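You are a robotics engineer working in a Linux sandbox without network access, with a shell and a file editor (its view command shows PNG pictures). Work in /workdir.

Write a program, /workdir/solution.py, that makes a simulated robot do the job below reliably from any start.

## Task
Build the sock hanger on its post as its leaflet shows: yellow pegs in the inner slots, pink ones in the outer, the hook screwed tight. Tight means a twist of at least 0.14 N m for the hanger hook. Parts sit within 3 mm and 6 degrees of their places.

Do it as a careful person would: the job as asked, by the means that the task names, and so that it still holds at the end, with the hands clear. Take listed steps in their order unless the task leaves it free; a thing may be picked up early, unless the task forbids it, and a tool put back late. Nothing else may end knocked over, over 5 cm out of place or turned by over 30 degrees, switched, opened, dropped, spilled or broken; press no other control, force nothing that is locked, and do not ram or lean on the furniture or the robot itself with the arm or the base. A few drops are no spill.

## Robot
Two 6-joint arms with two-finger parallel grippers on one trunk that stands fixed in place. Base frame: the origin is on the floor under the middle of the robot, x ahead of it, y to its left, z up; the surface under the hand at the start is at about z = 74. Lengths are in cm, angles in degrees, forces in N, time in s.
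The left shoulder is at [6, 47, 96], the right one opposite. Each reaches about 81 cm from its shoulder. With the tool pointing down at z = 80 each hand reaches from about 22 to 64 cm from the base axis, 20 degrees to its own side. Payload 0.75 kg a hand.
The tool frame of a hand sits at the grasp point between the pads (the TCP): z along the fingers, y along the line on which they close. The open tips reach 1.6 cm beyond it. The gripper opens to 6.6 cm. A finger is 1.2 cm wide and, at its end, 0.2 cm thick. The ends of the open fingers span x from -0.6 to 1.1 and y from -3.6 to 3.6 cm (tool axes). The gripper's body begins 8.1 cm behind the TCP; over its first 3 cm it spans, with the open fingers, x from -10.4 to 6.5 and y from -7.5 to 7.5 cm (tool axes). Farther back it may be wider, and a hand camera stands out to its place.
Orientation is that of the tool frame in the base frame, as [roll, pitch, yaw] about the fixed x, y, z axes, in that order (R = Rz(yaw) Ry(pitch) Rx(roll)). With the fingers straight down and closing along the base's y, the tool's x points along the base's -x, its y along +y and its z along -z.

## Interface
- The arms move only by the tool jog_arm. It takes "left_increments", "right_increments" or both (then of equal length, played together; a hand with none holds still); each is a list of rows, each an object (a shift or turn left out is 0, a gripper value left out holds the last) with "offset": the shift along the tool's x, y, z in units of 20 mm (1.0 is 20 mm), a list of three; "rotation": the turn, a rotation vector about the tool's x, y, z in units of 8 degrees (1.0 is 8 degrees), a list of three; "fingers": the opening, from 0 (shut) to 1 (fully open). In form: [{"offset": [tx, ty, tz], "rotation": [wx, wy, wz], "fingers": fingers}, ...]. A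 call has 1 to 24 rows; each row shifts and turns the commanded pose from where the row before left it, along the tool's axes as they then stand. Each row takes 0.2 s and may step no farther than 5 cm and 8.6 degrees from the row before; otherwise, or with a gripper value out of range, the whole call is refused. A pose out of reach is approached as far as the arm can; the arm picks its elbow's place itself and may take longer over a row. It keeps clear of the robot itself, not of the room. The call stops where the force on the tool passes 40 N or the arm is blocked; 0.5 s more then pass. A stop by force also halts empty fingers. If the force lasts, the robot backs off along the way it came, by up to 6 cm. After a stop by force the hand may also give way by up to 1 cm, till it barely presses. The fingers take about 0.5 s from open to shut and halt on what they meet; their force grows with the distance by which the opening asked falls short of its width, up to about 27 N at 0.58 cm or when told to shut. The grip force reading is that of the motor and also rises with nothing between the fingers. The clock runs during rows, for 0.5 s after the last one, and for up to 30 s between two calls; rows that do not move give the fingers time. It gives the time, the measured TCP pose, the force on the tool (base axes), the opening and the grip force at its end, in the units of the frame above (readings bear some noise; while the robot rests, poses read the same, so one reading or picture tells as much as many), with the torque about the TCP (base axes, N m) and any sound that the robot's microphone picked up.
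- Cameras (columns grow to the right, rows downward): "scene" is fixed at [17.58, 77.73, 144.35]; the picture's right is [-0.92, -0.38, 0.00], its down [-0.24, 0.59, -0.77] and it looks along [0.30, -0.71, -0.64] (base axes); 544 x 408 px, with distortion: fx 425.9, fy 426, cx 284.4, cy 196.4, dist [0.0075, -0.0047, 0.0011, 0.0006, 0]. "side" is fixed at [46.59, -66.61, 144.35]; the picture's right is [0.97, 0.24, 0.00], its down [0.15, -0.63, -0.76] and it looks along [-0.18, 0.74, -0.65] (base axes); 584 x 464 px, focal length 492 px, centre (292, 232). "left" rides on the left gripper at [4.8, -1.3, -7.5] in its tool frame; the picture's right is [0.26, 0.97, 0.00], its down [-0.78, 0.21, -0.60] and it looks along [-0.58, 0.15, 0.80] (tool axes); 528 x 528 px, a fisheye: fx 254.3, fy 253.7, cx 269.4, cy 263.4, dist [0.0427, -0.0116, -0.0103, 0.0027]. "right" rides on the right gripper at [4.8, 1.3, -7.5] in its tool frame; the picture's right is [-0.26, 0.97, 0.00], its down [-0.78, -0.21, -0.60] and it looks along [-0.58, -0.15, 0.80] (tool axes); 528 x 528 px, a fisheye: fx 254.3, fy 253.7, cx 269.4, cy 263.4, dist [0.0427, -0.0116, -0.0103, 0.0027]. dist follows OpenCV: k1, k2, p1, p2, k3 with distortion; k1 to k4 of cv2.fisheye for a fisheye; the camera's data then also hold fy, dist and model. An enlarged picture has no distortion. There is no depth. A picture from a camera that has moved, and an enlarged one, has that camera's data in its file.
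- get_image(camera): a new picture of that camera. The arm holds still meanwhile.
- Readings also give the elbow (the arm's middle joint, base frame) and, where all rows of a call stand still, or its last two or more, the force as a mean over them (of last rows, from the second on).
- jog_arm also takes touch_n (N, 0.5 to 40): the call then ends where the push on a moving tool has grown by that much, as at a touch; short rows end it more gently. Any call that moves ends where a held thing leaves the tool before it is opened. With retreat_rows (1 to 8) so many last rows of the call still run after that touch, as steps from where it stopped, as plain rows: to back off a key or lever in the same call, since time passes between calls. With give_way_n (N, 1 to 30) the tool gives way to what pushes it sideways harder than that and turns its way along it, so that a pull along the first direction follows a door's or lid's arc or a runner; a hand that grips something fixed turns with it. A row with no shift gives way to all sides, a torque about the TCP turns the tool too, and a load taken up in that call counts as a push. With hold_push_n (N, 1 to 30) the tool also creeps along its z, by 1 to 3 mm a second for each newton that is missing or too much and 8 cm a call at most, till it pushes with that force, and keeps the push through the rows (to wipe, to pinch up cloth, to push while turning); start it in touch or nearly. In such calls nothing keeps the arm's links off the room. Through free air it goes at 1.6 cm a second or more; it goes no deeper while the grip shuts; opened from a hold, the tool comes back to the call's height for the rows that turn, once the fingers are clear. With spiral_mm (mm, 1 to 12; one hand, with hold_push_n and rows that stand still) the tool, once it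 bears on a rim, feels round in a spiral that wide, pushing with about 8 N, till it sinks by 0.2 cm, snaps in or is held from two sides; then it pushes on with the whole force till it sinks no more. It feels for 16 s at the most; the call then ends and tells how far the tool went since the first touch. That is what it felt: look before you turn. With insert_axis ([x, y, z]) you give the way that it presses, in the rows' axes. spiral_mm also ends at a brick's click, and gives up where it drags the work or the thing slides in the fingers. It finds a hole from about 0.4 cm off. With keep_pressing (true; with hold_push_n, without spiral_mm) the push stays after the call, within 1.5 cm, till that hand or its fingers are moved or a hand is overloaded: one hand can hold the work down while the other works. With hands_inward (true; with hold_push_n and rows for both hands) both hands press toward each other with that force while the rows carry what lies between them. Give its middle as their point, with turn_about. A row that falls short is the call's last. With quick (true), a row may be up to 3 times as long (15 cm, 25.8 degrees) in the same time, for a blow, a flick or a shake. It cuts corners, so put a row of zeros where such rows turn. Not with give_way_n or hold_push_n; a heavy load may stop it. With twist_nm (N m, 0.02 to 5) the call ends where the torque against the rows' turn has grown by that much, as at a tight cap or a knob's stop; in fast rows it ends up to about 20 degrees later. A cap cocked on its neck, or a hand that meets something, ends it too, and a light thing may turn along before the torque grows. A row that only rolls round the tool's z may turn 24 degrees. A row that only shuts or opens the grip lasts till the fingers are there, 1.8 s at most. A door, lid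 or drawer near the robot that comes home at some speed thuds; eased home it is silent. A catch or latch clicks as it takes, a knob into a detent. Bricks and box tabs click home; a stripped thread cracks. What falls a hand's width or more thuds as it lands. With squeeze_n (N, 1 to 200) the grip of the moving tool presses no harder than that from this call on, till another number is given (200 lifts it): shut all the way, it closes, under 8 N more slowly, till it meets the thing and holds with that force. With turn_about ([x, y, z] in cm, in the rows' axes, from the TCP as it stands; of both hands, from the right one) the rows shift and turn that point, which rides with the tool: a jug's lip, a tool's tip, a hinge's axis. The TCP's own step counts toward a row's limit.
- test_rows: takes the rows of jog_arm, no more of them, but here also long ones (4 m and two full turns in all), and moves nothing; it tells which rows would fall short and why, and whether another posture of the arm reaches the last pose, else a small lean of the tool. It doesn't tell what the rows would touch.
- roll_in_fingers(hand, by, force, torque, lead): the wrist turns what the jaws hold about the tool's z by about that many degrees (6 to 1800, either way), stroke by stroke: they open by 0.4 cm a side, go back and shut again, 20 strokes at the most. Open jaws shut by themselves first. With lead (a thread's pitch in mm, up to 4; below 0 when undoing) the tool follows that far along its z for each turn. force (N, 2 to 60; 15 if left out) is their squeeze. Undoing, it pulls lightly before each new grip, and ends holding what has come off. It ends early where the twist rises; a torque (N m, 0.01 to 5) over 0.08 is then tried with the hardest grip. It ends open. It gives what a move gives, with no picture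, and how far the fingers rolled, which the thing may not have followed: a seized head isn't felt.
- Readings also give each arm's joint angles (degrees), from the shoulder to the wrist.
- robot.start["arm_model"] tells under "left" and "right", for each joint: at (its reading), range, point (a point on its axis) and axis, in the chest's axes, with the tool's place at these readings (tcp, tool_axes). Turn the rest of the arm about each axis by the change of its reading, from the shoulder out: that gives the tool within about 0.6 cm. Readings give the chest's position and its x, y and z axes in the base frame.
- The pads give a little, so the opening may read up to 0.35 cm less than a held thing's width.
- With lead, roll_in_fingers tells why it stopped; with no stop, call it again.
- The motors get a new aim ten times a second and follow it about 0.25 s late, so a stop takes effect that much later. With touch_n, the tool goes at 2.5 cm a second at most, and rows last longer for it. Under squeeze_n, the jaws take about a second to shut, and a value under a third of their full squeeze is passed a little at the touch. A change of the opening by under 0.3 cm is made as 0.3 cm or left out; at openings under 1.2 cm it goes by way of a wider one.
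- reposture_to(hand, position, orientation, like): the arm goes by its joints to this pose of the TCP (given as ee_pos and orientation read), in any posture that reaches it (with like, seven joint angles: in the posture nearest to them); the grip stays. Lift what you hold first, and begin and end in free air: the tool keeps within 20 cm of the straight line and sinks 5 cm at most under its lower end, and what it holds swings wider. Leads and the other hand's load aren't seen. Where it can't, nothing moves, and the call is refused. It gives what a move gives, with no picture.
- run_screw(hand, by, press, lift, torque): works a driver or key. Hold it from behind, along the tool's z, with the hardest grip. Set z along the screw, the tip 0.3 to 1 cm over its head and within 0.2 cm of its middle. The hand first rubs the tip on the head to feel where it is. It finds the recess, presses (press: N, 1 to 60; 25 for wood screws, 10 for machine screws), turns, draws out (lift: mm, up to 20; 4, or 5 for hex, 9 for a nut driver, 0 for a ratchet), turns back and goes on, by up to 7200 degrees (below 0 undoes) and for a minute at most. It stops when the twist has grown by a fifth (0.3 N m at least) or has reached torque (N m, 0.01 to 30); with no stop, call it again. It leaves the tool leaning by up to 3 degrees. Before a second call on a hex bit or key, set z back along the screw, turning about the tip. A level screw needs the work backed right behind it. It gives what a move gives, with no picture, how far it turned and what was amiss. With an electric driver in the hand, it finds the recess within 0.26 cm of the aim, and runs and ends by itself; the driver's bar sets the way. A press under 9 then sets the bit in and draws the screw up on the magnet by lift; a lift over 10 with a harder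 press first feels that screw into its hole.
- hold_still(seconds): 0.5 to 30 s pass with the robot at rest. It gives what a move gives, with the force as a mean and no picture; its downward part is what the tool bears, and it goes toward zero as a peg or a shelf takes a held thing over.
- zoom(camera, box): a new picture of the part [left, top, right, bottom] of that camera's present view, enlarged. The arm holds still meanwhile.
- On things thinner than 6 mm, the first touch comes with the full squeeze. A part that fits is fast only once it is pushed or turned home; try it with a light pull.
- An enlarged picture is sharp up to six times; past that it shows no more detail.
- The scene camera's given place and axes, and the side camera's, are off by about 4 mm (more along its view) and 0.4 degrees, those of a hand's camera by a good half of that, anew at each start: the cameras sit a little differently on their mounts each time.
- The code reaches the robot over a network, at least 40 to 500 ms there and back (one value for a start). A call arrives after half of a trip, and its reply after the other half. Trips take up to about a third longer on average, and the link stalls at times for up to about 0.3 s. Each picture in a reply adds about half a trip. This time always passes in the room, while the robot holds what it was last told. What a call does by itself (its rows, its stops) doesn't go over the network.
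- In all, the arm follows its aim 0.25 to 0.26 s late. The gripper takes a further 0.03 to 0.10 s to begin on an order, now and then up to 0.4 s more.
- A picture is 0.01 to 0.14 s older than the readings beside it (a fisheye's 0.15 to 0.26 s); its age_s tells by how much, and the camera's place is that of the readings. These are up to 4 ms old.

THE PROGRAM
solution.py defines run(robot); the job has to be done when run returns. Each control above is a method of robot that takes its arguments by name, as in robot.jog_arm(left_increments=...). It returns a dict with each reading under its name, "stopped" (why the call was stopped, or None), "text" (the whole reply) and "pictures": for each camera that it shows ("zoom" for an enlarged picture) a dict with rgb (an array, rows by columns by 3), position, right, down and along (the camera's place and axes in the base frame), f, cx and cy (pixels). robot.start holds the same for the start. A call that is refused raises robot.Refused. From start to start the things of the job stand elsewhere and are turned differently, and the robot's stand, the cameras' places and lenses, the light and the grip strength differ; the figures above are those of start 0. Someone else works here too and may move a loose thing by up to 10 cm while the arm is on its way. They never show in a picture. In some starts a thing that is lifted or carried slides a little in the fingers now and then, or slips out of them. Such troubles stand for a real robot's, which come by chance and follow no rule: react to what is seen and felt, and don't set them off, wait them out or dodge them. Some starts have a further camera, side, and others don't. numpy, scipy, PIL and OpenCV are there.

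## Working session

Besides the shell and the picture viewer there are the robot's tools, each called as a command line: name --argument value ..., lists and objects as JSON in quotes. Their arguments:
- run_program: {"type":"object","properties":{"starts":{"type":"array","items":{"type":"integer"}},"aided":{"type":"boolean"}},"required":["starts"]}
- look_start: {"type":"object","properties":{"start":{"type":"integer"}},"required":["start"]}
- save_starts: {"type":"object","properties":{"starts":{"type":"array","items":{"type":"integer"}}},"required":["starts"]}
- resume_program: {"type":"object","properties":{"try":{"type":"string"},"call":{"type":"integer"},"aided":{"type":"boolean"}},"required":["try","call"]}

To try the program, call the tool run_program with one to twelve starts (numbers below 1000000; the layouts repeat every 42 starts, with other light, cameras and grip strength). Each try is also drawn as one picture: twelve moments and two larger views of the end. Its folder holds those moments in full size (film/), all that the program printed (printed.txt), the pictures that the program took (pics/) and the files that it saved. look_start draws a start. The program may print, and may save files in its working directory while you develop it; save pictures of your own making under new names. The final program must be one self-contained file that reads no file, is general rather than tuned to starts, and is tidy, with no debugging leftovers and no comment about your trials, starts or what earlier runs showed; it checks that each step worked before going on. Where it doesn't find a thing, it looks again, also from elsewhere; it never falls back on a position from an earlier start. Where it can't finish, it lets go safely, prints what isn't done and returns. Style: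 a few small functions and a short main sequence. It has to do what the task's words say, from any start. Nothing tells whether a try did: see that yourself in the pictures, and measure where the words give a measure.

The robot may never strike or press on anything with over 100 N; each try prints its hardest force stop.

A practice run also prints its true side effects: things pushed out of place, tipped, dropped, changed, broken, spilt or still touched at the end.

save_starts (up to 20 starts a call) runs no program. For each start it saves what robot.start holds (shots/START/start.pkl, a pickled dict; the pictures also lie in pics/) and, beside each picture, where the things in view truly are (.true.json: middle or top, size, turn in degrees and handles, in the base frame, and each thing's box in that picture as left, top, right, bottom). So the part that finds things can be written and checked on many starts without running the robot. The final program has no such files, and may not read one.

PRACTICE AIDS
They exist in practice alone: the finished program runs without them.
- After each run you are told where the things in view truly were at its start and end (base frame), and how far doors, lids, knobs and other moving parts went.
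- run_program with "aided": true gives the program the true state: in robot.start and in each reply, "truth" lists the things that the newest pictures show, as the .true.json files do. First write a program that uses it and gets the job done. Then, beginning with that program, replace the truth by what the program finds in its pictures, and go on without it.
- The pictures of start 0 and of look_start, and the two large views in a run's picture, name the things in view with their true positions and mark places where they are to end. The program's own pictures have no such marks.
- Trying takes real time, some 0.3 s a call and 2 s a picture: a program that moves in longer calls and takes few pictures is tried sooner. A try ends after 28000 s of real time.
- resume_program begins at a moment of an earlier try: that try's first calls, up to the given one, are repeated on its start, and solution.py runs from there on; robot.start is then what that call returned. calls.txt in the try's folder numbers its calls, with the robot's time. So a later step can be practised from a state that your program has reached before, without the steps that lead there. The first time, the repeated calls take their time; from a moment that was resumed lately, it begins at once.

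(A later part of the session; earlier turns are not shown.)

```bash
cd /workdir; cat > summ.py <<'E'
import json,glob,pickle,sys,os
for s in range(int(sys.argv[1]),int(sys.argv[2])):
    if not os.path.exists(f'shots/{s}'): continue
    d=pickle.load(open(f'shots/{s}/start.pkl','rb'))
    th={}
    for f in glob.glob(f'shots/{s}/pics/*.true.json'):
        for t in json.load(open(f))['things']:
            th[(t['name'],tuple(t['centre']))]=t
    g=lambda n:[t for k,t in sorted(th.items()) if t['name']==n]
    f=lambda t:'(%.0f,%.0f,%.1f y%d t%d)'%(*t['centre'],t['yaw'],t['tilt'])
    print(s,'S' if 'side' in d['pictures'] else '-','hub',g('hanger hub')[0]['centre'][:2],g('hanger hub')[0]['yaw'],'hook',*map(f,g('hanger hook')),'arms',*map(f,g('hanger arm')), 'sc',d['pictures']['scene']['position'].round().tolist(), 'R',[round(x) for x in d['right_ee_pos']])
E
python3 summ.py 0 130
```

```text
0 S hub [40.2, 6.0] -45.0 hook (31,-19,80.0 y-90 t0) arms (29,35,76.8 y-90 t0) (42,14,75.5 y168 t9) (47,28,75.8 y146 t72) (54,14,75.5 y-101 t9) sc [18.0, 78.0, 144.0] R [31, -17, 110]
1 S hub [45.2, 11.0] -45.0 hook (30,-13,77.5 y114 t92) arms (34,18,75.5 y-128 t9) (40,50,76.4 y-106 t180) (56,20,75.5 y-54 t9) (60,42,75.5 y-94 t9) sc [30.0, 95.0, 140.0] R [33, -13, 103]
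2 S hub [50.2, -4.0] -45.0 hook (37,-30,77.2 y157 t85) arms (34,30,75.1 y-112 t13) (46,25,76.8 y-90 t0) (63,-0,75.5 y-94 t9) (71,28,75.5 y82 t180) sc [29.0, 64.0, 166.0] R [44, -34, 104]
3 S hub [45.2, 1.0] -45.0 hook (32,-21,77.5 y52 t92) arms (37,35,76.7 y-16 t7) (42,18,75.5 y-71 t9) (48,30,76.8 y-90 t0) (58,24,75.5 y87 t9) sc [-30.0, -105.0, 203.0] R [36, -22, 104]
4 S hub [45.2, -4.0] -45.0 hook (37,-31,77.5 y46 t92) arms (35,31,76.0 y113 t90) (42,19,76.1 y-90 t14) (53,14,75.5 y-179 t9) (53,32,75.8 y121 t17) sc [-14.0, -98.0, 220.0] R [40, -37, 110]
5 S hub [45.2, 1.0] -45.0 hook (33,-23,77.5 y46 t92) arms (41,30,76.8 y-90 t0) (43,10,75.5 y-116 t9) (51,26,76.0 y-73 t90) (59,41,75.1 y55 t13) sc [20.0, -63.0, 153.0] R [26, -12, 109]
6 S hub [45.2, 1.0] -45.0 hook (32,-22,77.5 y90 t92) arms (35,41,75.4 y178 t10) (37,30,76.0 y5 t90) (54,8,75.5 y-93 t9) (57,38,75.8 y64 t17) sc [19.0, -72.0, 144.0] R [31, -18, 108]
7 S hub [50.2, 1.0] -45.0 hook (39,-23,77.5 y-2 t92) arms (40,24,76.4 y-177 t180) (47,16,75.5 y134 t9) (53,31,76.8 y-111 t0) (60,24,76.7 y94 t3) sc [10.0, -121.0, 186.0] R [29, -75, 103]
8 S hub [55.2, -4.0] -45.0 hook (40,-28,77.5 y-97 t92) arms (49,8,75.5 y-31 t9) (55,35,75.3 y-118 t45) (55,25,76.0 y-173 t90) (65,10,75.5 y40 t9) sc [-15.0, 82.0, 228.0] R [36, -22, 103]
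9 S hub [50.2, 11.0] -45.0 hook (43,-14,77.5 y164 t92) arms (35,24,75.1 y-129 t13) (46,41,76.8 y-105 t0) (54,25,75.5 y45 t9) (67,46,75.0 y-174 t5) sc [18.0, 79.0, 147.0] R [34, -9, 103]
10 S hub [55.2, 1.0] -45.0 hook (42,-24,77.5 y-52 t92) arms (43,40,76.0 y-163 t90) (48,12,75.5 y-134 t9) (55,27,76.6 y106 t3) (70,28,76.0 y-139 t90) sc [12.0, -90.0, 166.0] R [29, -75, 103]
11 S hub [50.2, 6.0] -45.0 hook (42,-23,77.5 y-15 t92) arms (37,24,75.1 y-168 t13) (42,32,76.8 y-160 t0) (54,23,75.5 y179 t9) (61,36,76.4 y175 t180) sc [20.0, -43.0, 168.0] R [30, -18, 113]
12 S hub [50.2, -4.0] -45.0 hook (45,-34,77.5 y-36 t92) arms (41,21,76.0 y-83 t90) (41,-4,75.5 y-109 t9) (57,20,76.0 y-107 t90) (67,30,75.1 y-5 t13) sc [26.0, 65.0, 154.0] R [38, -34, 110]
13 S hub [45.2, -9.0] -45.0 hook (31,-33,77.5 y-177 t93) arms (30,3,76.0 y-138 t90) (41,20,76.8 y-90 t0) (49,4,75.5 y16 t9) (56,30,75.0 y-60 t5) sc [3.0, 55.0, 199.0] R [38, -32, 106]
14 S hub [50.2, 11.0] -45.0 hook (43,-18,77.5 y-21 t92) arms (38,33,76.0 y35 t90) (52,40,75.5 y-1 t9) (56,20,75.5 y-71 t9) (60,52,75.1 y83 t13) sc [39.0, -50.0, 166.0] R [31, -17, 108]
15 S hub [40.2, -4.0] -45.0 hook (33,-27,77.5 y37 t92) arms (32,-6,75.5 y-118 t9) (37,16,75.5 y-178 t9) (45,7,75.5 y-10 t9) (53,19,76.0 y86 t90) sc [79.0, -61.0, 149.0] R [37, -34, 108]
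16 S hub [45.2, 1.0] -45.0 hook (32,-19,76.0 y102 t99) arms (34,8,75.5 y-109 t9) (35,29,76.8 y-87 t0) (47,14,75.5 y-122 t9) (50,32,76.8 y-42 t0) sc [71.0, -64.0, 150.0] R [30, -20, 113]
17 S hub [50.2, -9.0] -45.0 hook (33,-33,76.9 y129 t99) arms (43,8,75.5 y6 t9) (45,-2,75.5 y-154 t9) (46,22,76.8 y116 t0) (56,16,76.4 y88 t180) sc [25.0, -83.0, 140.0] R [37, -33, 108]
18 S hub [45.2, 6.0] -45.0 hook (31,-12,76.0 y111 t99) arms (35,35,76.4 y-6 t180) (39,25,75.5 y-85 t9) (51,37,76.0 y99 t90) (54,22,75.5 y31 t9) sc [31.0, 69.0, 160.0] R [33, -13, 103]
19 S hub [45.2, -4.0] -45.0 hook (36,-31,77.5 y126 t92) arms (33,15,75.5 y-68 t9) (45,35,75.1 y81 t13) (47,12,75.5 y-68 t9) (62,27,76.5 y-169 t172) sc [1.0, -139.0, 184.0] R [39, -31, 106]
20 S hub [45.2, 1.0] -45.0 hook (30,-23,77.5 y97 t92) arms (34,20,75.5 y-12 t9) (44,11,75.5 y-20 t9) (44,37,76.4 y95 t180) (61,27,76.0 y-48 t90) sc [41.0, -51.0, 169.0] R [28, -22, 113]
21 S hub [50.2, -4.0] -45.0 hook (37,-31,77.5 y-152 t92) arms (30,29,75.5 y98 t180) (41,7,75.5 y-163 t9) (58,11,75.5 y11 t9) (65,28,76.4 y-82 t180) sc [91.0, -76.0, 188.0] R [37, -24, 104]
22 S hub [50.2, 11.0] -45.0 hook (35,-12,76.1 y-45 t108) arms (35,26,76.0 y-120 t90) (59,26,75.5 y-88 t9) (63,50,75.1 y120 t13) (69,37,75.1 y-21 t13) sc [23.0, 91.0, 145.0] R [35, -7, 103]
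23 S hub [45.2, 11.0] -45.0 hook (36,-16,77.5 y140 t92) arms (33,24,75.3 y-174 t12) (35,19,75.5 y-10 t9) (43,51,75.1 y136 t13) (61,48,75.3 y141 t45) sc [7.0, -44.0, 158.0] R [33, -13, 103]
24 S hub [45.2, 6.0] -45.0 hook (30,-17,77.5 y-85 t92) arms (36,17,75.5 y-88 t9) (37,32,75.5 y81 t9) (45,21,75.5 y-2 t9) (67,42,75.5 y76 t180) sc [9.0, 87.0, 142.0] R [26, -13, 108]
25 S hub [50.2, 1.0] -45.0 hook (36,-22,77.5 y-138 t92) arms (34,40,74.7 y73 t9) (40,21,75.5 y-137 t9) (53,41,75.5 y-170 t9) (62,26,75.4 y8 t10) sc [-10.0, -104.0, 196.0] R [30, -74, 106]
26 S hub [45.2, -4.0] -45.0 hook (28,-28,76.9 y118 t99) arms (31,28,76.0 y45 t90) (42,24,76.8 y-79 t0) (54,4,75.5 y-110 t9) (59,26,75.0 y-173 t5) sc [-45.0, 79.0, 214.0] R [33, -25, 109]
27 S hub [45.2, 6.0] -45.0 hook (35,-21,77.5 y4 t92) arms (32,16,75.5 y-78 t9) (34,43,75.6 y99 t17) (45,42,75.5 y-164 t9) (45,21,75.5 y155 t9) sc [27.0, 82.0, 150.0] R [31, -16, 108]
28 S hub [40.2, -4.0] -45.0 hook (29,-32,77.5 y-92 t92) arms (32,36,76.0 y37 t90) (34,-9,75.5 y-75 t9) (40,13,75.5 y166 t9) (51,26,76.8 y94 t0) sc [-39.0, 71.0, 173.0] R [32, -31, 111]
29 S hub [45.2, 11.0] -45.0 hook (34,-17,77.5 y-64 t92) arms (32,46,75.2 y-139 t16) (42,44,76.8 y108 t5) (56,11,75.5 y-95 t9) (58,40,76.4 y-7 t180) sc [-20.0, -97.0, 209.0] R [27, -10, 106]
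30 S hub [50.2, 1.0] -45.0 hook (37,-18,76.0 y104 t99) arms (35,24,76.0 y134 t90) (40,5,75.5 y-45 t9) (54,38,75.6 y103 t17) (58,13,75.5 y-42 t9) sc [16.0, 72.0, 151.0] R [27, -22, 115]
31 S hub [45.2, -4.0] -45.0 hook (32,-27,77.2 y-166 t85) arms (32,35,75.5 y77 t41) (34,12,75.5 y-88 t9) (46,35,75.0 y-100 t5) (50,3,75.5 y-8 t9) sc [63.0, -66.0, 154.0] R [40, -33, 107]
32 S hub [45.2, 11.0] -45.0 hook (34,-15,77.5 y14 t92) arms (37,29,75.5 y16 t9) (37,47,76.0 y-76 t90) (55,31,76.6 y108 t3) (59,46,75.0 y150 t5) sc [-3.0, 81.0, 139.0] R [31, -16, 106]
33 S hub [50.2, 1.0] -45.0 hook (39,-28,77.5 y-10 t92) arms (34,25,76.4 y96 t180) (49,14,75.5 y-35 t9) (52,33,76.9 y-71 t22) (66,34,75.5 y105 t9) sc [12.0, 66.0, 157.0] R [36, -21, 106]
34 S hub [40.2, -4.0] -45.0 hook (22,-30,76.9 y-110 t99) arms (32,5,75.5 y-99 t9) (40,19,76.0 y-65 t13) (41,35,75.5 y0 t9) (49,29,76.8 y180 t0) sc [37.0, 75.0, 141.0] R [40, -38, 110]
35 S hub [45.2, 6.0] -45.0 hook (32,-16,77.5 y148 t92) arms (25,43,75.5 y-99 t180) (45,41,76.0 y-72 t90) (55,17,75.5 y-12 t9) (57,39,76.8 y-148 t4) sc [11.0, 75.0, 157.0] R [27, -9, 108]
36 S hub [45.2, 1.0] -45.0 hook (39,-28,77.5 y-84 t92) arms (36,31,75.5 y3 t9) (41,16,75.5 y66 t9) (42,41,75.1 y144 t13) (60,30,76.2 y145 t10) sc [9.0, -46.0, 167.0] R [36, -21, 107]
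37 S hub [45.2, -4.0] -45.0 hook (32,-32,77.2 y162 t85) arms (31,4,75.5 y-89 t9) (41,2,75.5 y-16 t9) (49,34,75.5 y7 t9) (57,19,76.0 y-99 t90) sc [54.0, 82.0, 185.0] R [40, -34, 110]
38 S hub [45.2, -4.0] -45.0 hook (35,-30,77.5 y43 t92) arms (32,33,76.3 y-51 t8) (41,8,75.5 y-56 t9) (52,-9,75.5 y-85 t9) (58,32,76.4 y-11 t180) sc [21.0, -79.0, 143.0] R [39, -29, 107]
39 S hub [45.2, 6.0] -45.0 hook (33,-17,77.5 y-178 t92) arms (32,27,76.4 y134 t180) (33,15,75.0 y-37 t5) (38,40,76.1 y29 t15) (57,45,75.2 y41 t17) sc [61.0, -84.0, 180.0] R [33, -13, 103]
40 S hub [50.2, -4.0] -45.0 hook (36,-32,77.2 y154 t85) arms (40,9,75.5 y-36 t9) (44,28,76.0 y-90 t90) (59,38,75.9 y28 t99) (60,-4,75.5 y-82 t9) sc [22.0, -74.0, 147.0] R [29, -20, 112]
41 S hub [40.2, -4.0] -45.0 hook (33,-31,77.5 y-30 t92) arms (40,4,75.5 y-28 t9) (46,32,76.0 y119 t90) (47,19,76.0 y153 t90) (53,7,75.5 y-73 t9) sc [-66.0, -130.0, 234.0] R [34, -36, 109]
42 S hub [40.2, 6.0] -45.0 hook (31,-19,80.0 y-90 t0) arms (29,35,76.8 y-90 t0) (42,14,75.5 y168 t9) (47,28,75.8 y146 t72) (54,14,75.5 y-101 t9) sc [-8.0, -56.0, 195.0] R [31, -17, 106]
43 S hub [45.2, 11.0] -45.0 hook (30,-13,77.5 y114 t92) arms (34,18,75.5 y-128 t9) (40,50,76.4 y-106 t180) (56,20,75.5 y-54 t9) (60,42,75.5 y-94 t9) sc [17.0, 85.0, 152.0] R [27, -11, 110]
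44 S hub [50.2, -4.0] -45.0 hook (37,-30,77.2 y157 t85) arms (34,30,75.1 y-112 t13) (46,25,76.8 y-90 t0) (63,-0,75.5 y-94 t9) (71,28,75.5 y82 t180) sc [39.0, 58.0, 172.0] R [37, -20, 103]
45 S hub [45.2, 1.0] -45.0 hook (32,-21,77.5 y52 t92) arms (37,35,76.7 y-16 t7) (42,18,75.5 y-71 t9) (48,30,76.8 y-90 t0) (58,24,75.5 y87 t9) sc [64.0, -87.0, 182.0] R [37, -20, 103]
84 S hub [40.2, 6.0] -45.0 hook (31,-19,80.0 y-90 t0) arms (29,35,76.8 y-90 t0) (42,14,75.5 y168 t9) (47,28,75.8 y146 t72) (54,14,75.5 y-101 t9) sc [58.0, 75.0, 143.0] R [32, -14, 103]
85 S hub [45.2, 11.0] -45.0 hook (30,-13,77.5 y114 t92) arms (34,18,75.5 y-128 t9) (40,50,76.4 y-106 t180) (56,20,75.5 y-54 t9) (60,42,75.5 y-94 t9) sc [27.0, 81.0, 158.0] R [30, -18, 109]
126 S hub [40.2, 6.0] -45.0 hook (31,-19,80.0 y-90 t0) arms (29,35,76.8 y-90 t0) (42,14,75.5 y168 t9) (47,28,75.8 y146 t72) (54,14,75.5 y-101 t9) sc [12.0, 79.0, 141.0] R [37, -19, 103]
127 S hub [45.2, 11.0] -45.0 hook (30,-13,77.5 y114 t92) arms (34,18,75.5 y-128 t9) (40,50,76.4 y-106 t180) (56,20,75.5 y-54 t9) (60,42,75.5 y-94 t9) sc [30.0, 89.0, 150.0] R [26, -13, 111]
```

```bash
cd /workdir; cat > solution.py <<'E'
import numpy as np, cv2
def sv(r,n):
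    p=r['pictures']['zoom']
    print(n,p['rgb'].shape,{k:v for k,v in p.items() if k!='rgb'})
def run(robot):
    print([m for m in dir(robot) if not m.startswith('_')])
    for cam,box in [('left',[130,270,250,390]),('left',[230,270,350,390]),('left',[130,330,250,450]),('left',[230,330,350,450]),
                    ('side',[310,195,400,285]),('side',[225,290,315,380]),('side',[280,290,400,450]),('side',[350,160,440,270]),('scene',[270,280,370,380]),('scene',[205,190,325,310]),('left',[190,180,280,270]),('right',[185,160,325,260])]:
        r=robot.zoom(camera=cam,box=box); sv(r,cam)
    print(r['text'])
    r=robot.jog_arm(left_increments=[{"offset":[0,0,1]}]*2)
    print(r['text'], list(r['pictures']), list(r))
E
```

```text
(no output)
```

run_program --starts '[0]'

```text
start 0: the program ran to its end; ended at 2 s after 13 calls; force stops 0; side effects: none; picture: runs/005_start0/film.png
truly, at the start (base frame, cm): hanger arm middle [53.8, 14.0, 75.5], turned -101.0 degrees; hanger arm middle [42.1, 14.5, 75.5], turned 168.0 degrees; hanger arm middle [47.4, 27.7, 75.8], turned 146.0 degrees; hanger arm middle [29.2, 35.4, 76.8], turned -90.0 degrees; yellow peg middle [47.7, -15.0, 79.0], turned -90.0 degrees; yellow peg middle [47.7, -25.0, 79.0], turned -90.0 degrees; yellow peg middle [39.7, -30.0, 79.0], turned -90.0 degrees; yellow peg middle [39.7, -20.0, 79.0], turned -90.0 degrees; pink peg middle [47.7, -20.0, 79.0], turned -90.0 degrees; pink peg middle [47.7, -30.0, 79.0], turned -90.0 degrees; pink peg middle [39.7, -15.0, 79.0], turned -90.0 degrees; pink peg middle [39.7, -25.0, 79.0], turned -90.0 degrees; hanger hook middle [30.7, -19.0, 80.0], turned -90.0 degrees; hanger hub middle [40.2, 6.0, 83.4], turned -45.0 degrees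; sock hanger board middle [40.7, 6.0, 77.8], turned -90.0 degrees
truly, at the end (base frame, cm): hanger arm middle [53.8, 14.0, 75.5], turned -101.0 degrees; hanger arm middle [42.1, 14.5, 75.5], turned 168.0 degrees; hanger arm middle [47.4, 27.7, 75.8], turned 146.0 degrees; hanger arm middle [29.2, 35.4, 76.8], turned -90.0 degrees; yellow peg middle [47.7, -15.0, 79.0], turned -90.0 degrees; yellow peg middle [47.7, -25.0, 79.0], turned -90.0 degrees; yellow peg middle [39.7, -30.0, 79.0], turned -90.0 degrees; yellow peg middle [39.7, -20.0, 79.0], turned -90.0 degrees; pink peg middle [47.7, -20.0, 79.0], turned -90.0 degrees; pink peg middle [47.7, -30.0, 79.0], turned -90.0 degrees; pink peg middle [39.7, -15.0, 79.0], turned -90.0 degrees; pink peg middle [39.7, -25.0, 79.0], turned -90.0 degrees; hanger hook middle [30.7, -19.0, 80.0], turned -90.0 degrees; hanger hub middle [40.2, 6.0, 83.4], turned -45.0 degrees; sock hanger board middle [40.7, 6.0, 77.8], turned -90.0 degrees; sock hanger leaflet middle [69.0, 11.8, 87.3], turned -93.0 degrees
.0, 'cx': 152.8, 'cy': -168.2, 'age_s': 0.101}
side (464, 584, 3) {'position': array([ 46.59, -66.61, 144.35]), 'right': array([0.9713, 0.2377, 0.    ]), 'down': array([ 0.155 , -0.6332, -0.7583]), 'along': array([-0.1803,  0.7366, -0.6519]), 'f': 2077.1, 'cx': -142.5, 'cy': 303.7, 'age_s': 0.101}
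scene (410, 544, 3) {'position': array([ 17.58,  77.73, 144.35]), 'right': array([-0.9236, -0.3832,  0.    ]), 'down': array([-0.244 ,  0.5881, -0.7711]), 'along': array([ 0.2955, -0.7122, -0.6367]), 'f': 1751.1, 'cx': 125.8, 'cy': -343.2, 'age_s': 0.11}
scene (410, 544, 3) {'position': array([ 17.58,  77.73, 144.35]), 'right': array([-0.9236, -0.3832,  0.    ]), 'down': array([-0.244 ,  0.5881, -0.7711]), 'along': array([ 0.2955, -0.7122, -0.6367]), 'f': 1455.8, 'cx': 338.2, 'cy': 21.7, 'age_s': 0.11}
left (528, 528, 3) {'position': array([ 23.36,   5.2 , 113.08]), 'right': array([-0.2512,  0.9678,  0.0172]), 'down': array([0.7822, 0.1925, 0.5925]), 'along': array([ 0.5702,  0.1623, -0.8054]), 'f': 1401.3, 'cx': 466.7, 'cy': 490.6, 'age_s': 0.217}
right (528, 528, 3) {'position': array([ 26.52, -15.29, 117.91]), 'right': array([ 0.2546,  0.967 , -0.0113]), 'down': array([ 0.7812, -0.1989,  0.5919]), 'along': array([ 0.5701, -0.1595, -0.806 ]), 'f': 887.0, 'cx': 320.7, 'cy': 466.7, 'age_s': 0.158}
3.49 times; it has an f, cx and cy of its own
t: 2.3
left_ee_pos: [28.15, 6.44, 101.42]
left_orientation: [178.8, -0.7, 179.8]
left_ft_force: [3.0, -4.7, 1.6]
left_moment: [0.1, -0.01, 0.01]
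left_grip_width: 6.61
left_grip_force: 0.1
left_joint angles: [61.3, 22.0, 0.0, 68.4, 0.1, 91.1, 61.1]
left_elbow: [13.99, 32.29, 121.59]
right_ee_pos: [31.15, -16.59, 110.36]
right_orientation: [-179.5, -0.5, -179.9]
right_ft_force: [-0.5, -1.5, -0.4]
right_moment: [0.06, 0.0, 0.0]
right_grip_width: 6.61
right_grip_force: 0.2
right_joint angles: [50.4, 8.3, 0.0, 71.1, 0.1, 101.3, 50.2]
right_elbow: [12.5, -39.08, 124.79]
left joints allow a turn about the tool's z of: [230.0, -110.0]
chest position: [0.0, 0.0, 96.0]
chest axes: [[1.0, 0.0, 0.0], [0.0, 1.0, 0.0], [0.0, 0.0, 1.0]] [] ['stopped', 'text', 't', 'left_ee_pos', 'left_orientation', 'left_ft_force', 'left_moment', 'left_grip_width', 'left_grip_force', 'left_joint angles', 'left_elbow', 'right_ee_pos', 'right_orientation', 'right_ft_force', 'right_moment', 'right_grip_width', 'right_grip_force', 'right_joint angles', 'right_elbow', "left joints allow a turn about the tool's z of", 'chest position', 'chest axes', 'pictures']
```

```bash
cd /workdir; ls -R runs/005_start0 | head -60; head -c 1800 runs/005_start0/printed.txt; cat runs/005_start0/calls.txt
cat > mont.py <<'E'
import sys,cv2,numpy as np
# mont.py out cols size files...
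out,cols,size=sys.argv[1],int(sys.argv[2]),int(sys.argv[3])
ims=[]
for f in sys.argv[4:]:
    im=cv2.imread(f); s=size/max(im.shape[:2])
    im=cv2.resize(im,None,fx=s,fy=s,interpolation=cv2.INTER_AREA if s<1 else cv2.INTER_CUBIC)
    c=np.zeros((size,size,3),np.uint8); c[:im.shape[0],:im.shape[1]]=im[:size,:size]
    p=f.split('/'); cv2.putText(c,(p[1][:14]+' ' if len(p)>2 else '')+p[-1][:-4],(3,12),0,0.4,(0,255,255),1); ims.append(c)
while len(ims)%cols: ims.append(ims[0]*0)
cv2.imwrite(out,np.vstack([np.hstack(ims[i:i+cols]) for i in range(0,len(ims),cols)]))
E
```

```text
runs/005_start0:
calls.txt
film
film.png
pics
printed.txt
solution.py

runs/005_start0/film:
00_0s.png
01_0s.png
02_0s.png
03_0s.png
04_0s.png
05_0s.png
06_2s.png
07_2s.png
08_2s.png
09_2s.png
10_2s.png
11_2s.png

runs/005_start0/pics:
000_left.json
000_left.png
000_right.json
000_right.png
000_scene.json
000_scene.png
000_side.json
000_side.png
001_zoom.json
001_zoom.png
002_zoom.json
002_zoom.png
003_zoom.json
003_zoom.png
004_zoom.json
004_zoom.png
005_zoom.json
005_zoom.png
006_zoom.json
006_zoom.png
007_zoom.json
007_zoom.png
008_zoom.json
008_zoom.png
009_zoom.json
009_zoom.png
010_zoom.json
010_zoom.png
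011_zoom.json
011_zoom.png
012_zoom.json
012_zoom.png
['Refused', 'start']
left (528, 528, 3) {'position': array([ 23.39,   5.17, 113.07]), 'right': array([-0.2513,  0.9678,  0.0147]), 'down': array([0.781 , 0.1939, 0.5936]), 'along': array([ 0.5717,  0.1606, -0.8046]), 'f': 906.1, 'cx': 597.3, 'cy': -19.9, 'age_s': 0.217}
left (528, 528, 3) {'position': array([ 23.39,   5.17, 113.07]), 'right': array([-0.2512,  0.9678,  0.0147]), 'down': array([0.781 , 0.1938, 0.5936]), 'along': array([ 0.5717,  0.1605, -0.8047]), 'f': 993.2, 'cx': 171.7, 'cy': -26.1, 'age_s': 0.227}
left (528, 528, 3) {'position': array([ 23.37,   5.19, 113.07]), 'right': array([-0.2512,  0.9678,  0.0161]), 'down': array([0.7816, 0.193 , 0.5931]), 'along': array([ 0.5709,  0.1616, -0.805 ]), 'f': 717.4, 'cx': 560.3, 'cy': -192.8, 'age_s': 0.227}
left (528, 528, 3) {'position': array([ 23.37,   5.2 , 113.07]), 'right': array([-0.2512,  0.9678,  0.0171]), 'down': array([0.782 , 0.1925, 0.5927]), 'along': array([ 0.5703,  0.1623, -0.8053]), 'f': 812.5, 'cx': 179.1, 'cy': -218.4, 'age_s': 0.217}
side (464, 584, 3) {'position': array([ 46.59, -66.61, 144.35]), 'right': array([0.9713, 0.2377, 0.    ]), 'down': array([ 0.155 , -0.6332, -0.7583]), 'along': array([-0.1803,  0.7366, -0.6519]), 'f': 2538.7, 'cx': -32.8, 'cy': 190.8, 'age_s': 0.101}
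side (464, 584, 3) {'position': array([ 46.59, -66.61, 144.35]), 'right': array([0.9713, 0.2377, 0.    ]), 'down': array([ 0.155 , -0.6332, -0.7583]), 'along': array([-0.1803,  0.7366, -0.6519]), 'f': 2538.7, 'cx': 405.4, 'cy': -299.0, 'age_s': 0.101}
side (464, 584, 3) {'position': array([ 46.59, -66.61, 144.35]), 'right': array([0.9713, 0.2377, 0.    ]), 'down': array([ 0.155 , -0.6332, -0.7583]), 'along': array([-0.1803,  0.7366, -0.6519]), 'f': 1428.0, 'cx': 152.8, 'cy': -168.2, 'age_s': 0.101}
side (464, 584, 3) {'p1 0.1 s zoom
2 0.2 s zoom
3 0.3 s zoom
4 0.4 s zoom
5 0.5 s zoom
6 0.6 s zoom
7 0.7 s zoom
8 0.8 s zoom
9 0.9 s zoom
10 1.0 s zoom
11 1.1 s zoom
12 1.2 s zoom
13 2.3 s jog_arm
```

View /workdir/runs/005_start0/film.png

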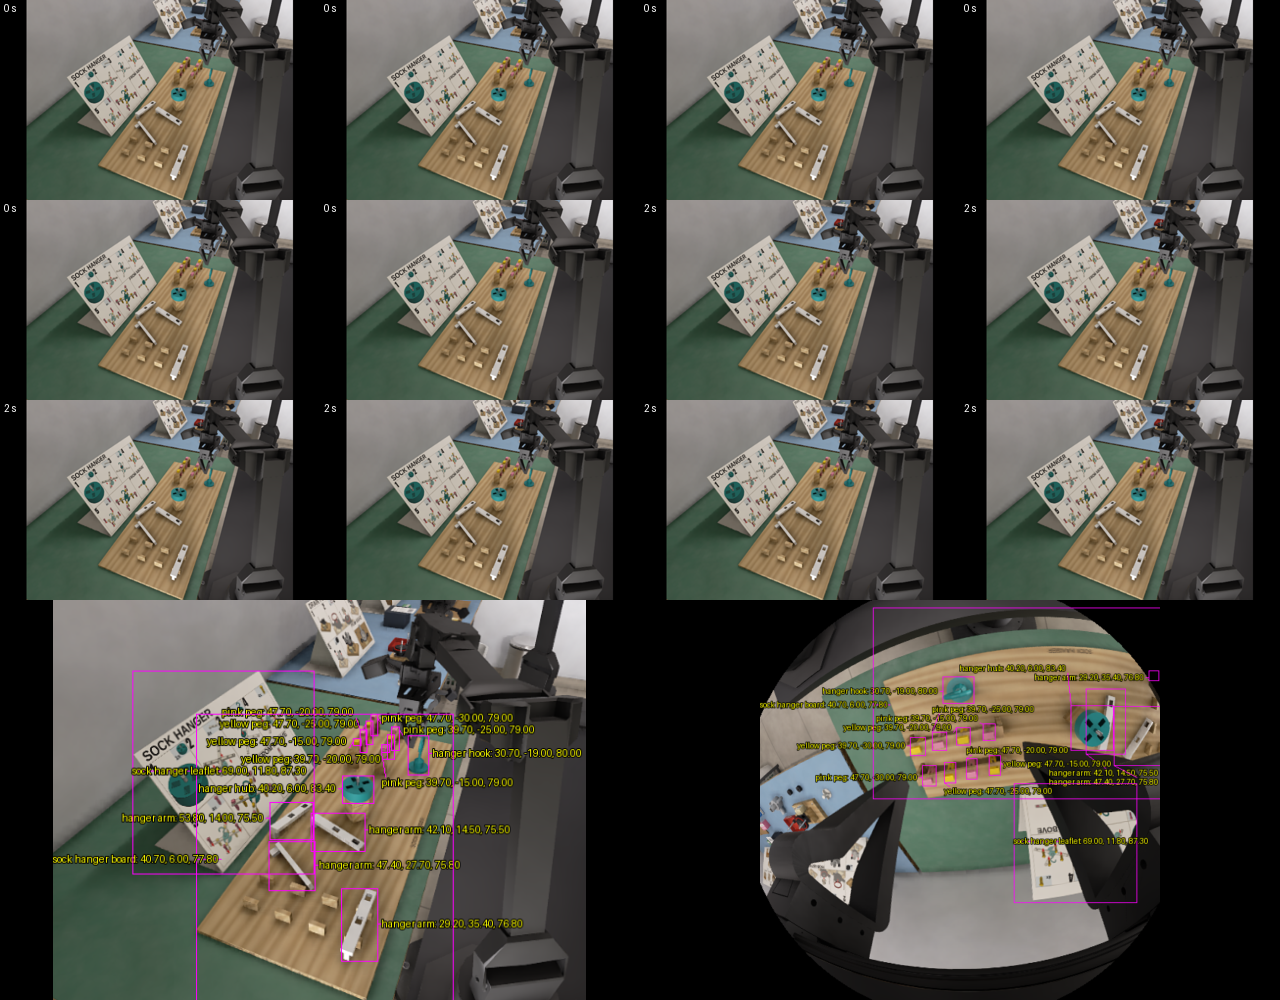

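```bash
cd /workdir; P=runs/005_start0/pics; python3 mont.py a.png 2 600 $P/00[1-4]_zoom.png; python3 -c "
import cv2;a=cv2.imread('a.png');cv2.imwrite('a.png',a[::-1,::-1])"; python3 mont.py b.png 3 528 $P/00[5-9]_zoom.png $P/01[0-2]_zoom.png
```

```text
(no output)
```

View /workdir/a.png

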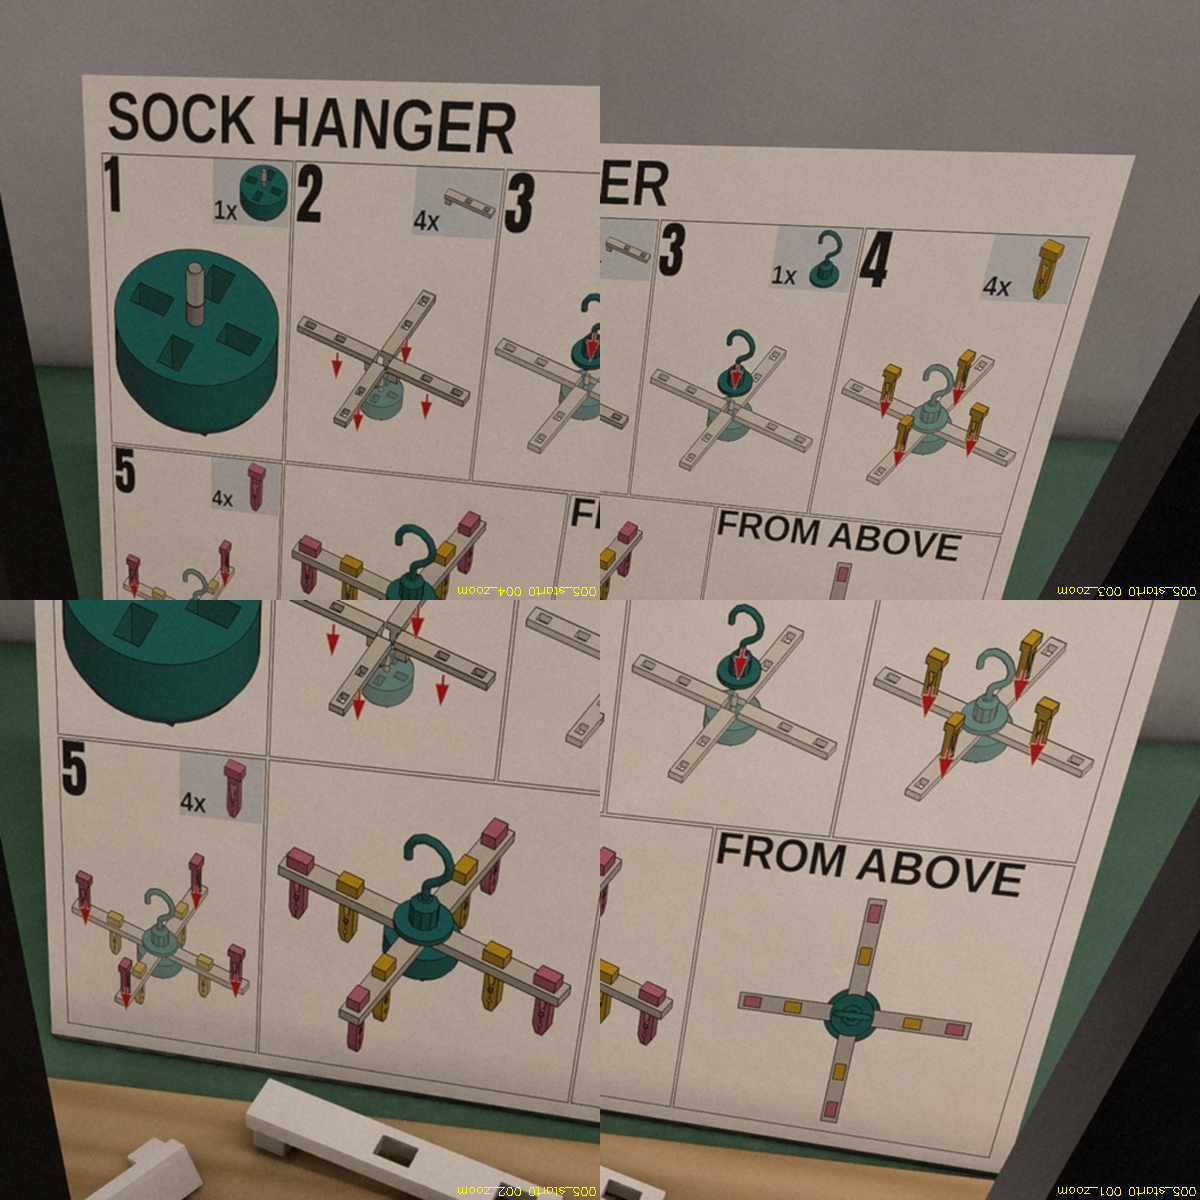

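View /workdir/b.png

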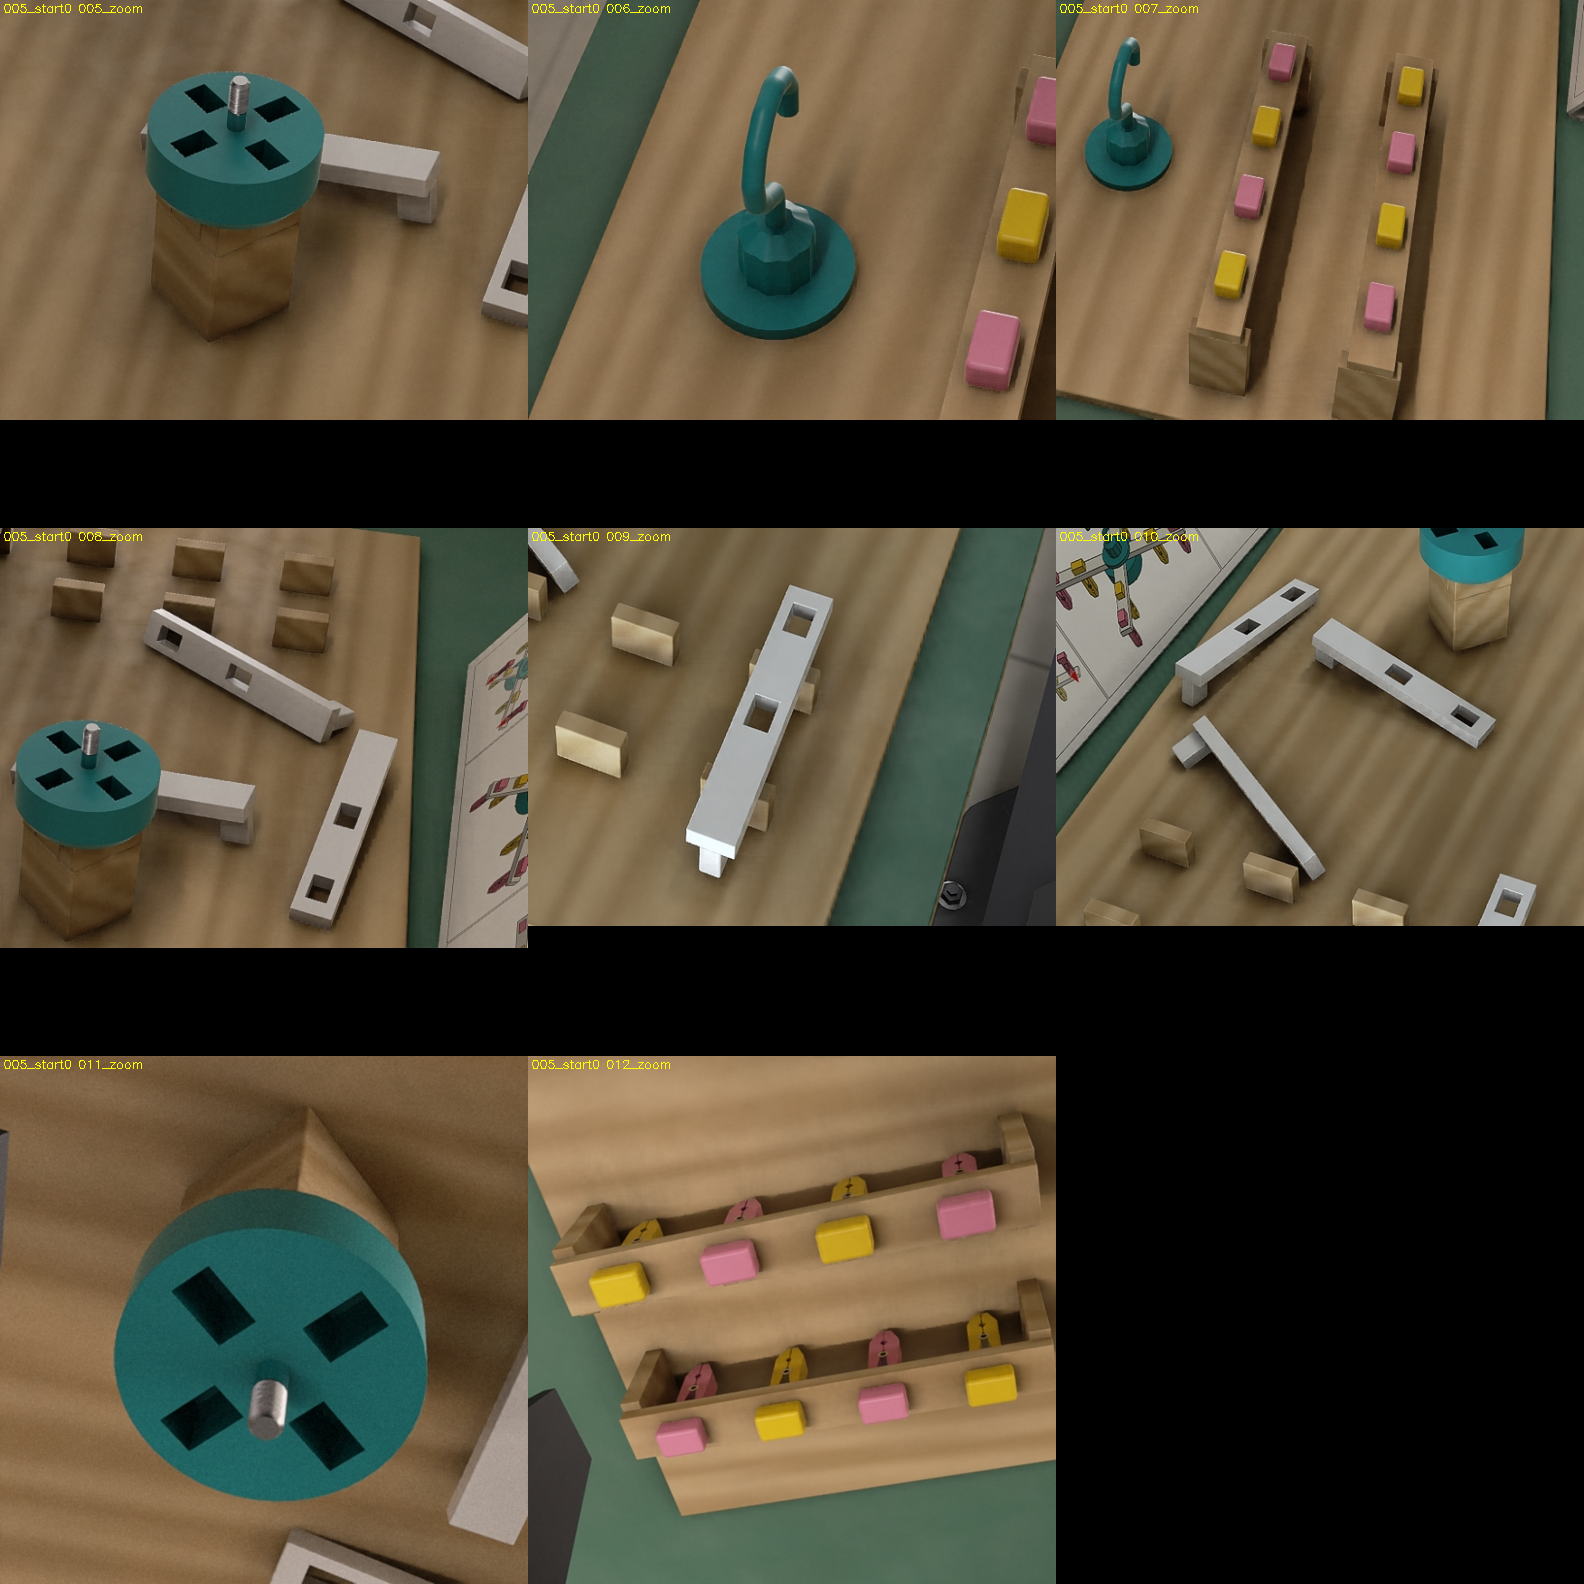

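```bash
cd /workdir; mkdir -p dev; cat > dev/x1.py <<'E'
import numpy as np, cv2, time, os, pickle
from scipy.spatial.transform import Rotation as Rot
np.set_printoptions(precision=2,suppress=True,linewidth=200)
def pose(r,h):
    T=np.eye(4); T[:3,:3]=Rot.from_euler('xyz',r[h+'_orientation'],degrees=True).as_matrix(); T[:3,3]=r[h+'_ee_pos']; return T
def rows(A,B,step=3.0,turn=8.0):
    rv=Rot.from_matrix(A[:3,:3].T@B[:3,:3]).as_rotvec(degrees=True); d=B[:3,3]-A[:3,3]
    n=max(1,int(np.ceil(max(np.linalg.norm(d)/step,np.linalg.norm(rv)/turn))))
    out=[]
    for i in range(n):
        R=A[:3,:3]@Rot.from_rotvec(rv*i/n,degrees=True).as_matrix()
        out.append({'offset':(R.T@d/n/2).tolist(),'rotation':(rv/n/8).tolist()})
    return out
def down(p,yaw=0,pitch=0,roll=0):
    T=np.eye(4);T[:3,:3]=Rot.from_euler('z',yaw,degrees=True).as_matrix()@np.diag([-1.,1,-1])@Rot.from_euler('yx',[pitch,roll],degrees=True).as_matrix();T[:3,3]=p;return T
def run(robot):
    print(os.getcwd(), os.listdir('.'), os.cpu_count())
    r=robot.start
    print(r.get('truth'))
    cmd={h:pose(r,h) for h in('left','right')}
    def go(h,B,**k):
        rs=rows(cmd[h],B)
        t0=time.time()
        for i in range(0,len(rs),24):
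            r=robot.jog_arm(**{h+'_increments':rs[i:i+24]},**k)
        cmd[h]=B.copy(); M=pose(r,h)
        print(h,'%.1f'%r['t'],'cmd',B[:3,3],'err',M[:3,3]-B[:3,3],Rot.from_matrix(M[:3,:3]@B[:3,:3].T).as_rotvec(degrees=True),r[h+'_ft_force'],r[h+'_moment'],r[h+'_joint angles'],r['stopped'],'%.2f'%(time.time()-t0))
        return r
    def pic(h):
        t0=time.time(); r=robot.zoom(camera=h,box=[150,90,390,330]); print('pic',time.time()-t0)
    go('right',down([35,-35,105]))
    B=down([40,6,95]); go('left',B); pic('left')
    for ax in range(3):
        for s in [1,1,1,1,1,-1,-1,-1,-1,-1]:
            B=B.copy(); B[ax,3]+=0.1*s; go('left',B)
        pic('left')
    for yaw in [2,4,2,0,-2,-4,0,45,90,135,0,-45,-90,-45,0]:
        go('left',down([40,6,95],yaw)); pic('left')
    for i in range(3):
        r=go('left',down([40,6,95],0))
    print(r['text'])
E
cp dev/x1.py solution.py
```

```text
(no output)
```

run_program --starts '[0]' --aided true

```text
start 0: the program ran to its end; ended at 53 s after 69 calls; force stops 0; side effects: none; picture: runs/006_start0/film.png
truly, at the start (base frame, cm): hanger arm middle [53.8, 14.0, 75.5], turned -101.0 degrees; hanger arm middle [42.1, 14.5, 75.5], turned 168.0 degrees; hanger arm middle [47.4, 27.7, 75.8], turned 146.0 degrees; hanger arm middle [29.2, 35.4, 76.8], turned -90.0 degrees; yellow peg middle [47.7, -15.0, 79.0], turned -90.0 degrees; yellow peg middle [47.7, -25.0, 79.0], turned -90.0 degrees; yellow peg middle [39.7, -30.0, 79.0], turned -90.0 degrees; yellow peg middle [39.7, -20.0, 79.0], turned -90.0 degrees; pink peg middle [47.7, -20.0, 79.0], turned -90.0 degrees; pink peg middle [47.7, -30.0, 79.0], turned -90.0 degrees; pink peg middle [39.7, -15.0, 79.0], turned -90.0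 degrees; pink peg middle [39.7, -25.0, 79.0], turned -90.0 degrees; hanger hook middle [30.7, -19.0, 80.0], turned -90.0 degrees; hanger hub middle [40.2, 6.0, 83.4], turned -45.0 degrees; sock hanger board middle [40.7, 6.0, 77.8], turned -90.0 degrees
truly, at the end (base frame, cm): hanger arm middle [53.8, 14.0, 75.5], turned -101.0 degrees; hanger arm middle [42.1, 14.5, 75.5], turned 168.0 degrees; hanger arm middle [47.4, 27.7, 75.8], turned 146.0 degrees; hanger arm middle [29.2, 35.4, 76.8], turned -90.0 degrees; yellow peg middle [47.7, -15.0, 79.0], turned -90.0 degrees; yellow peg middle [47.7, -25.0, 79.0], turned -90.0 degrees; yellow peg middle [39.7, -30.0, 79.0], turned -90.0 degrees; yellow peg middle [39.7, -20.0, 79.0], turned -90.0 degrees; pink peg middle [47.7, -20.0, 79.0], turned -90.0 degrees; pink peg middle [47.7, -30.0, 79.0], turned -90.0 degrees; pink peg middle [39.7, -15.0, 79.0], turned -90.0 degrees; pink peg middle [39.7, -25.0, 79.0], turned -90.0 degrees; hanger hook middle [30.7, -19.0, 80.0], turned -90.0 degrees; hanger hub middle [40.2, 6.0, 83.4], turned -45.0 degrees; sock hanger board middle [40.7, 6.0, 77.8], turned -90.0 degrees; sock hanger leaflet middle [69.0, 11.8, 87.3], turned -93.0 degrees
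 [ 0.2  0.4 -0.1] [-1.0, 1.4, -1.0] [0.03, 0.03, 0.0] [50.2, 38.7, 0.0, 53.0, 0.2, 88.7, 140.1] None 1.17
pic 0.5985682010650635
left 38.9 cmd [40.  6. 95.] err [ 0.04  0.04 -0.19] [-0.02  0.64 -9.7 ] [-2.0, 2.5, -1.0] [-0.04, -0.07, -0.02] [50.1, 38.7, 0.0, 53.0, 0.5, 88.6, 175.3] None 1.20
pic 0.692976713180542
left 43.0 cmd [40.  6. 95.] err [ 0.17  0.01 -0.16] [-0.27  0.42 -9.2 ] [-0.6, 1.6, -0.9] [-0.03, -0.1, 0.02] [50.0, 38.7, 0.0, 52.9, 0.5, 88.5, 40.7] None 2.46
pic 0.5533633232116699
left 44.9 cmd [40.  6. 95.] err [ 0.14  0.03 -0.09] [-0.25  0.45 -9.2 ] [1.5, -1.0, 0.7] [0.08, 0.09, -0.01] [50.0, 38.7, 0.0, 52.8, 0.5, 88.7, -4.3] None 1.34
pic 0.6849250793457031
left 46.7 cmd [40.  6. 95.] err [ 0.12  0.06 -0.13] [-0.16  0.52 -9.4 ] [1.6, -1.5, 0.8] [0.1, 0.06, -0.01] [50.0, 38.7, 0.0, 52.9, 0.5, 88.7, -49.4] None 1.18
pic 0.5645790100097656
left 48.7 cmd [40.  6. 95.] err [ 0.14  0.08 -0.03] [-0.11  0.44 -9.7 ] [-1.0, 2.4, -1.8] [-0.04, 0.0, -0.03] [50.0, 38.7, 0.0, 52.7, 0.4, 88.9, -4.8] None 1.21
pic 0.5624299049377441
left 50.6 cmd [40.  6. 95.] err [0.2  0.04 0.26] [-0.17  0.42 -9.7 ] [-0.6, 1.1, 0.7] [0.07, 0.09, -0.01] [50.0, 38.8, 0.0, 52.0, 0.4, 89.4, 40.3] None 1.15
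pic 0.6710984706878662
left 51.5 cmd [40.  6. 95.] err [0.2  0.04 0.25] [-0.17  0.42 -9.7 ] [-0.7, 0.9, 0.9] [0.06, 0.12, 0.01] [50.0, 38.8, 0.0, 52.0, 0.4, 89.3, 40.3] None 0.54
left 52.2 cmd [40.  6. 95.] err [0.2  0.04 0.24] [-0.17  0.42 -9.7 ] [-0.1, -0.3, 1.1] [0.06, 0.08, -0.03] [50.0, 38.8, 0.0, 52.0, 0.4, 89.3, 40.3] None 0.50
left 53.0 cmd [40.  6. 95.] err [0.2  0.04 0.23] [-0.17  0.42 -9.7 ] [-0.5, 0.2, 0.0] [0.05, 0.11, -0.03] [50.0, 38.8, 0.0, 52.0, 0.4, 89.3, 40.3] None 0.51
t: 53.0
left_ee_pos: [40.2, 6.04, 95.23]
left_orientation: [-179.8, -0.4, 170.3]
left_ft_force: [-0.5, 0.2, 0.0]
left_mean force: [-0.23, 0.62, 1.01]
left_moment: [0.05, 0.11, -0.03]
left_grip_width: 6.61
left_grip_force: 0.0
left_joint angles: [50.0, 38.8, 0.0, 52.0, 0.4, 89.3, 40.3]
left_elbow: [21.1, 29.0, 115.61]
right_ee_pos: [34.84, -35.21, 105.0]
right_orientation: [179.8, -0.3, 179.9]
right_ft_force: [0.9, 0.6, 0.2]
right_mean force: [0.71, 0.56, 0.0]
right_moment: [-0.04, 0.01, 0.0]
right_grip_width: 6.61
right_grip_force: 0.1
right_joint angles: [22.1, -8.8, 0.0, 101.8, 0.3, 87.3, 22.1]
right_elbow: [7.19, -46.52, 126.6]
left joints allow a turn about the tool's z of: [210.0, -130.0]
chest position: [0.0, 0.0, 96.0]
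chest axes: [[1.0, 0.0, 0.0], [0.0, 1.0, 0.0], [0.0, 0.0, 1.0]]
```

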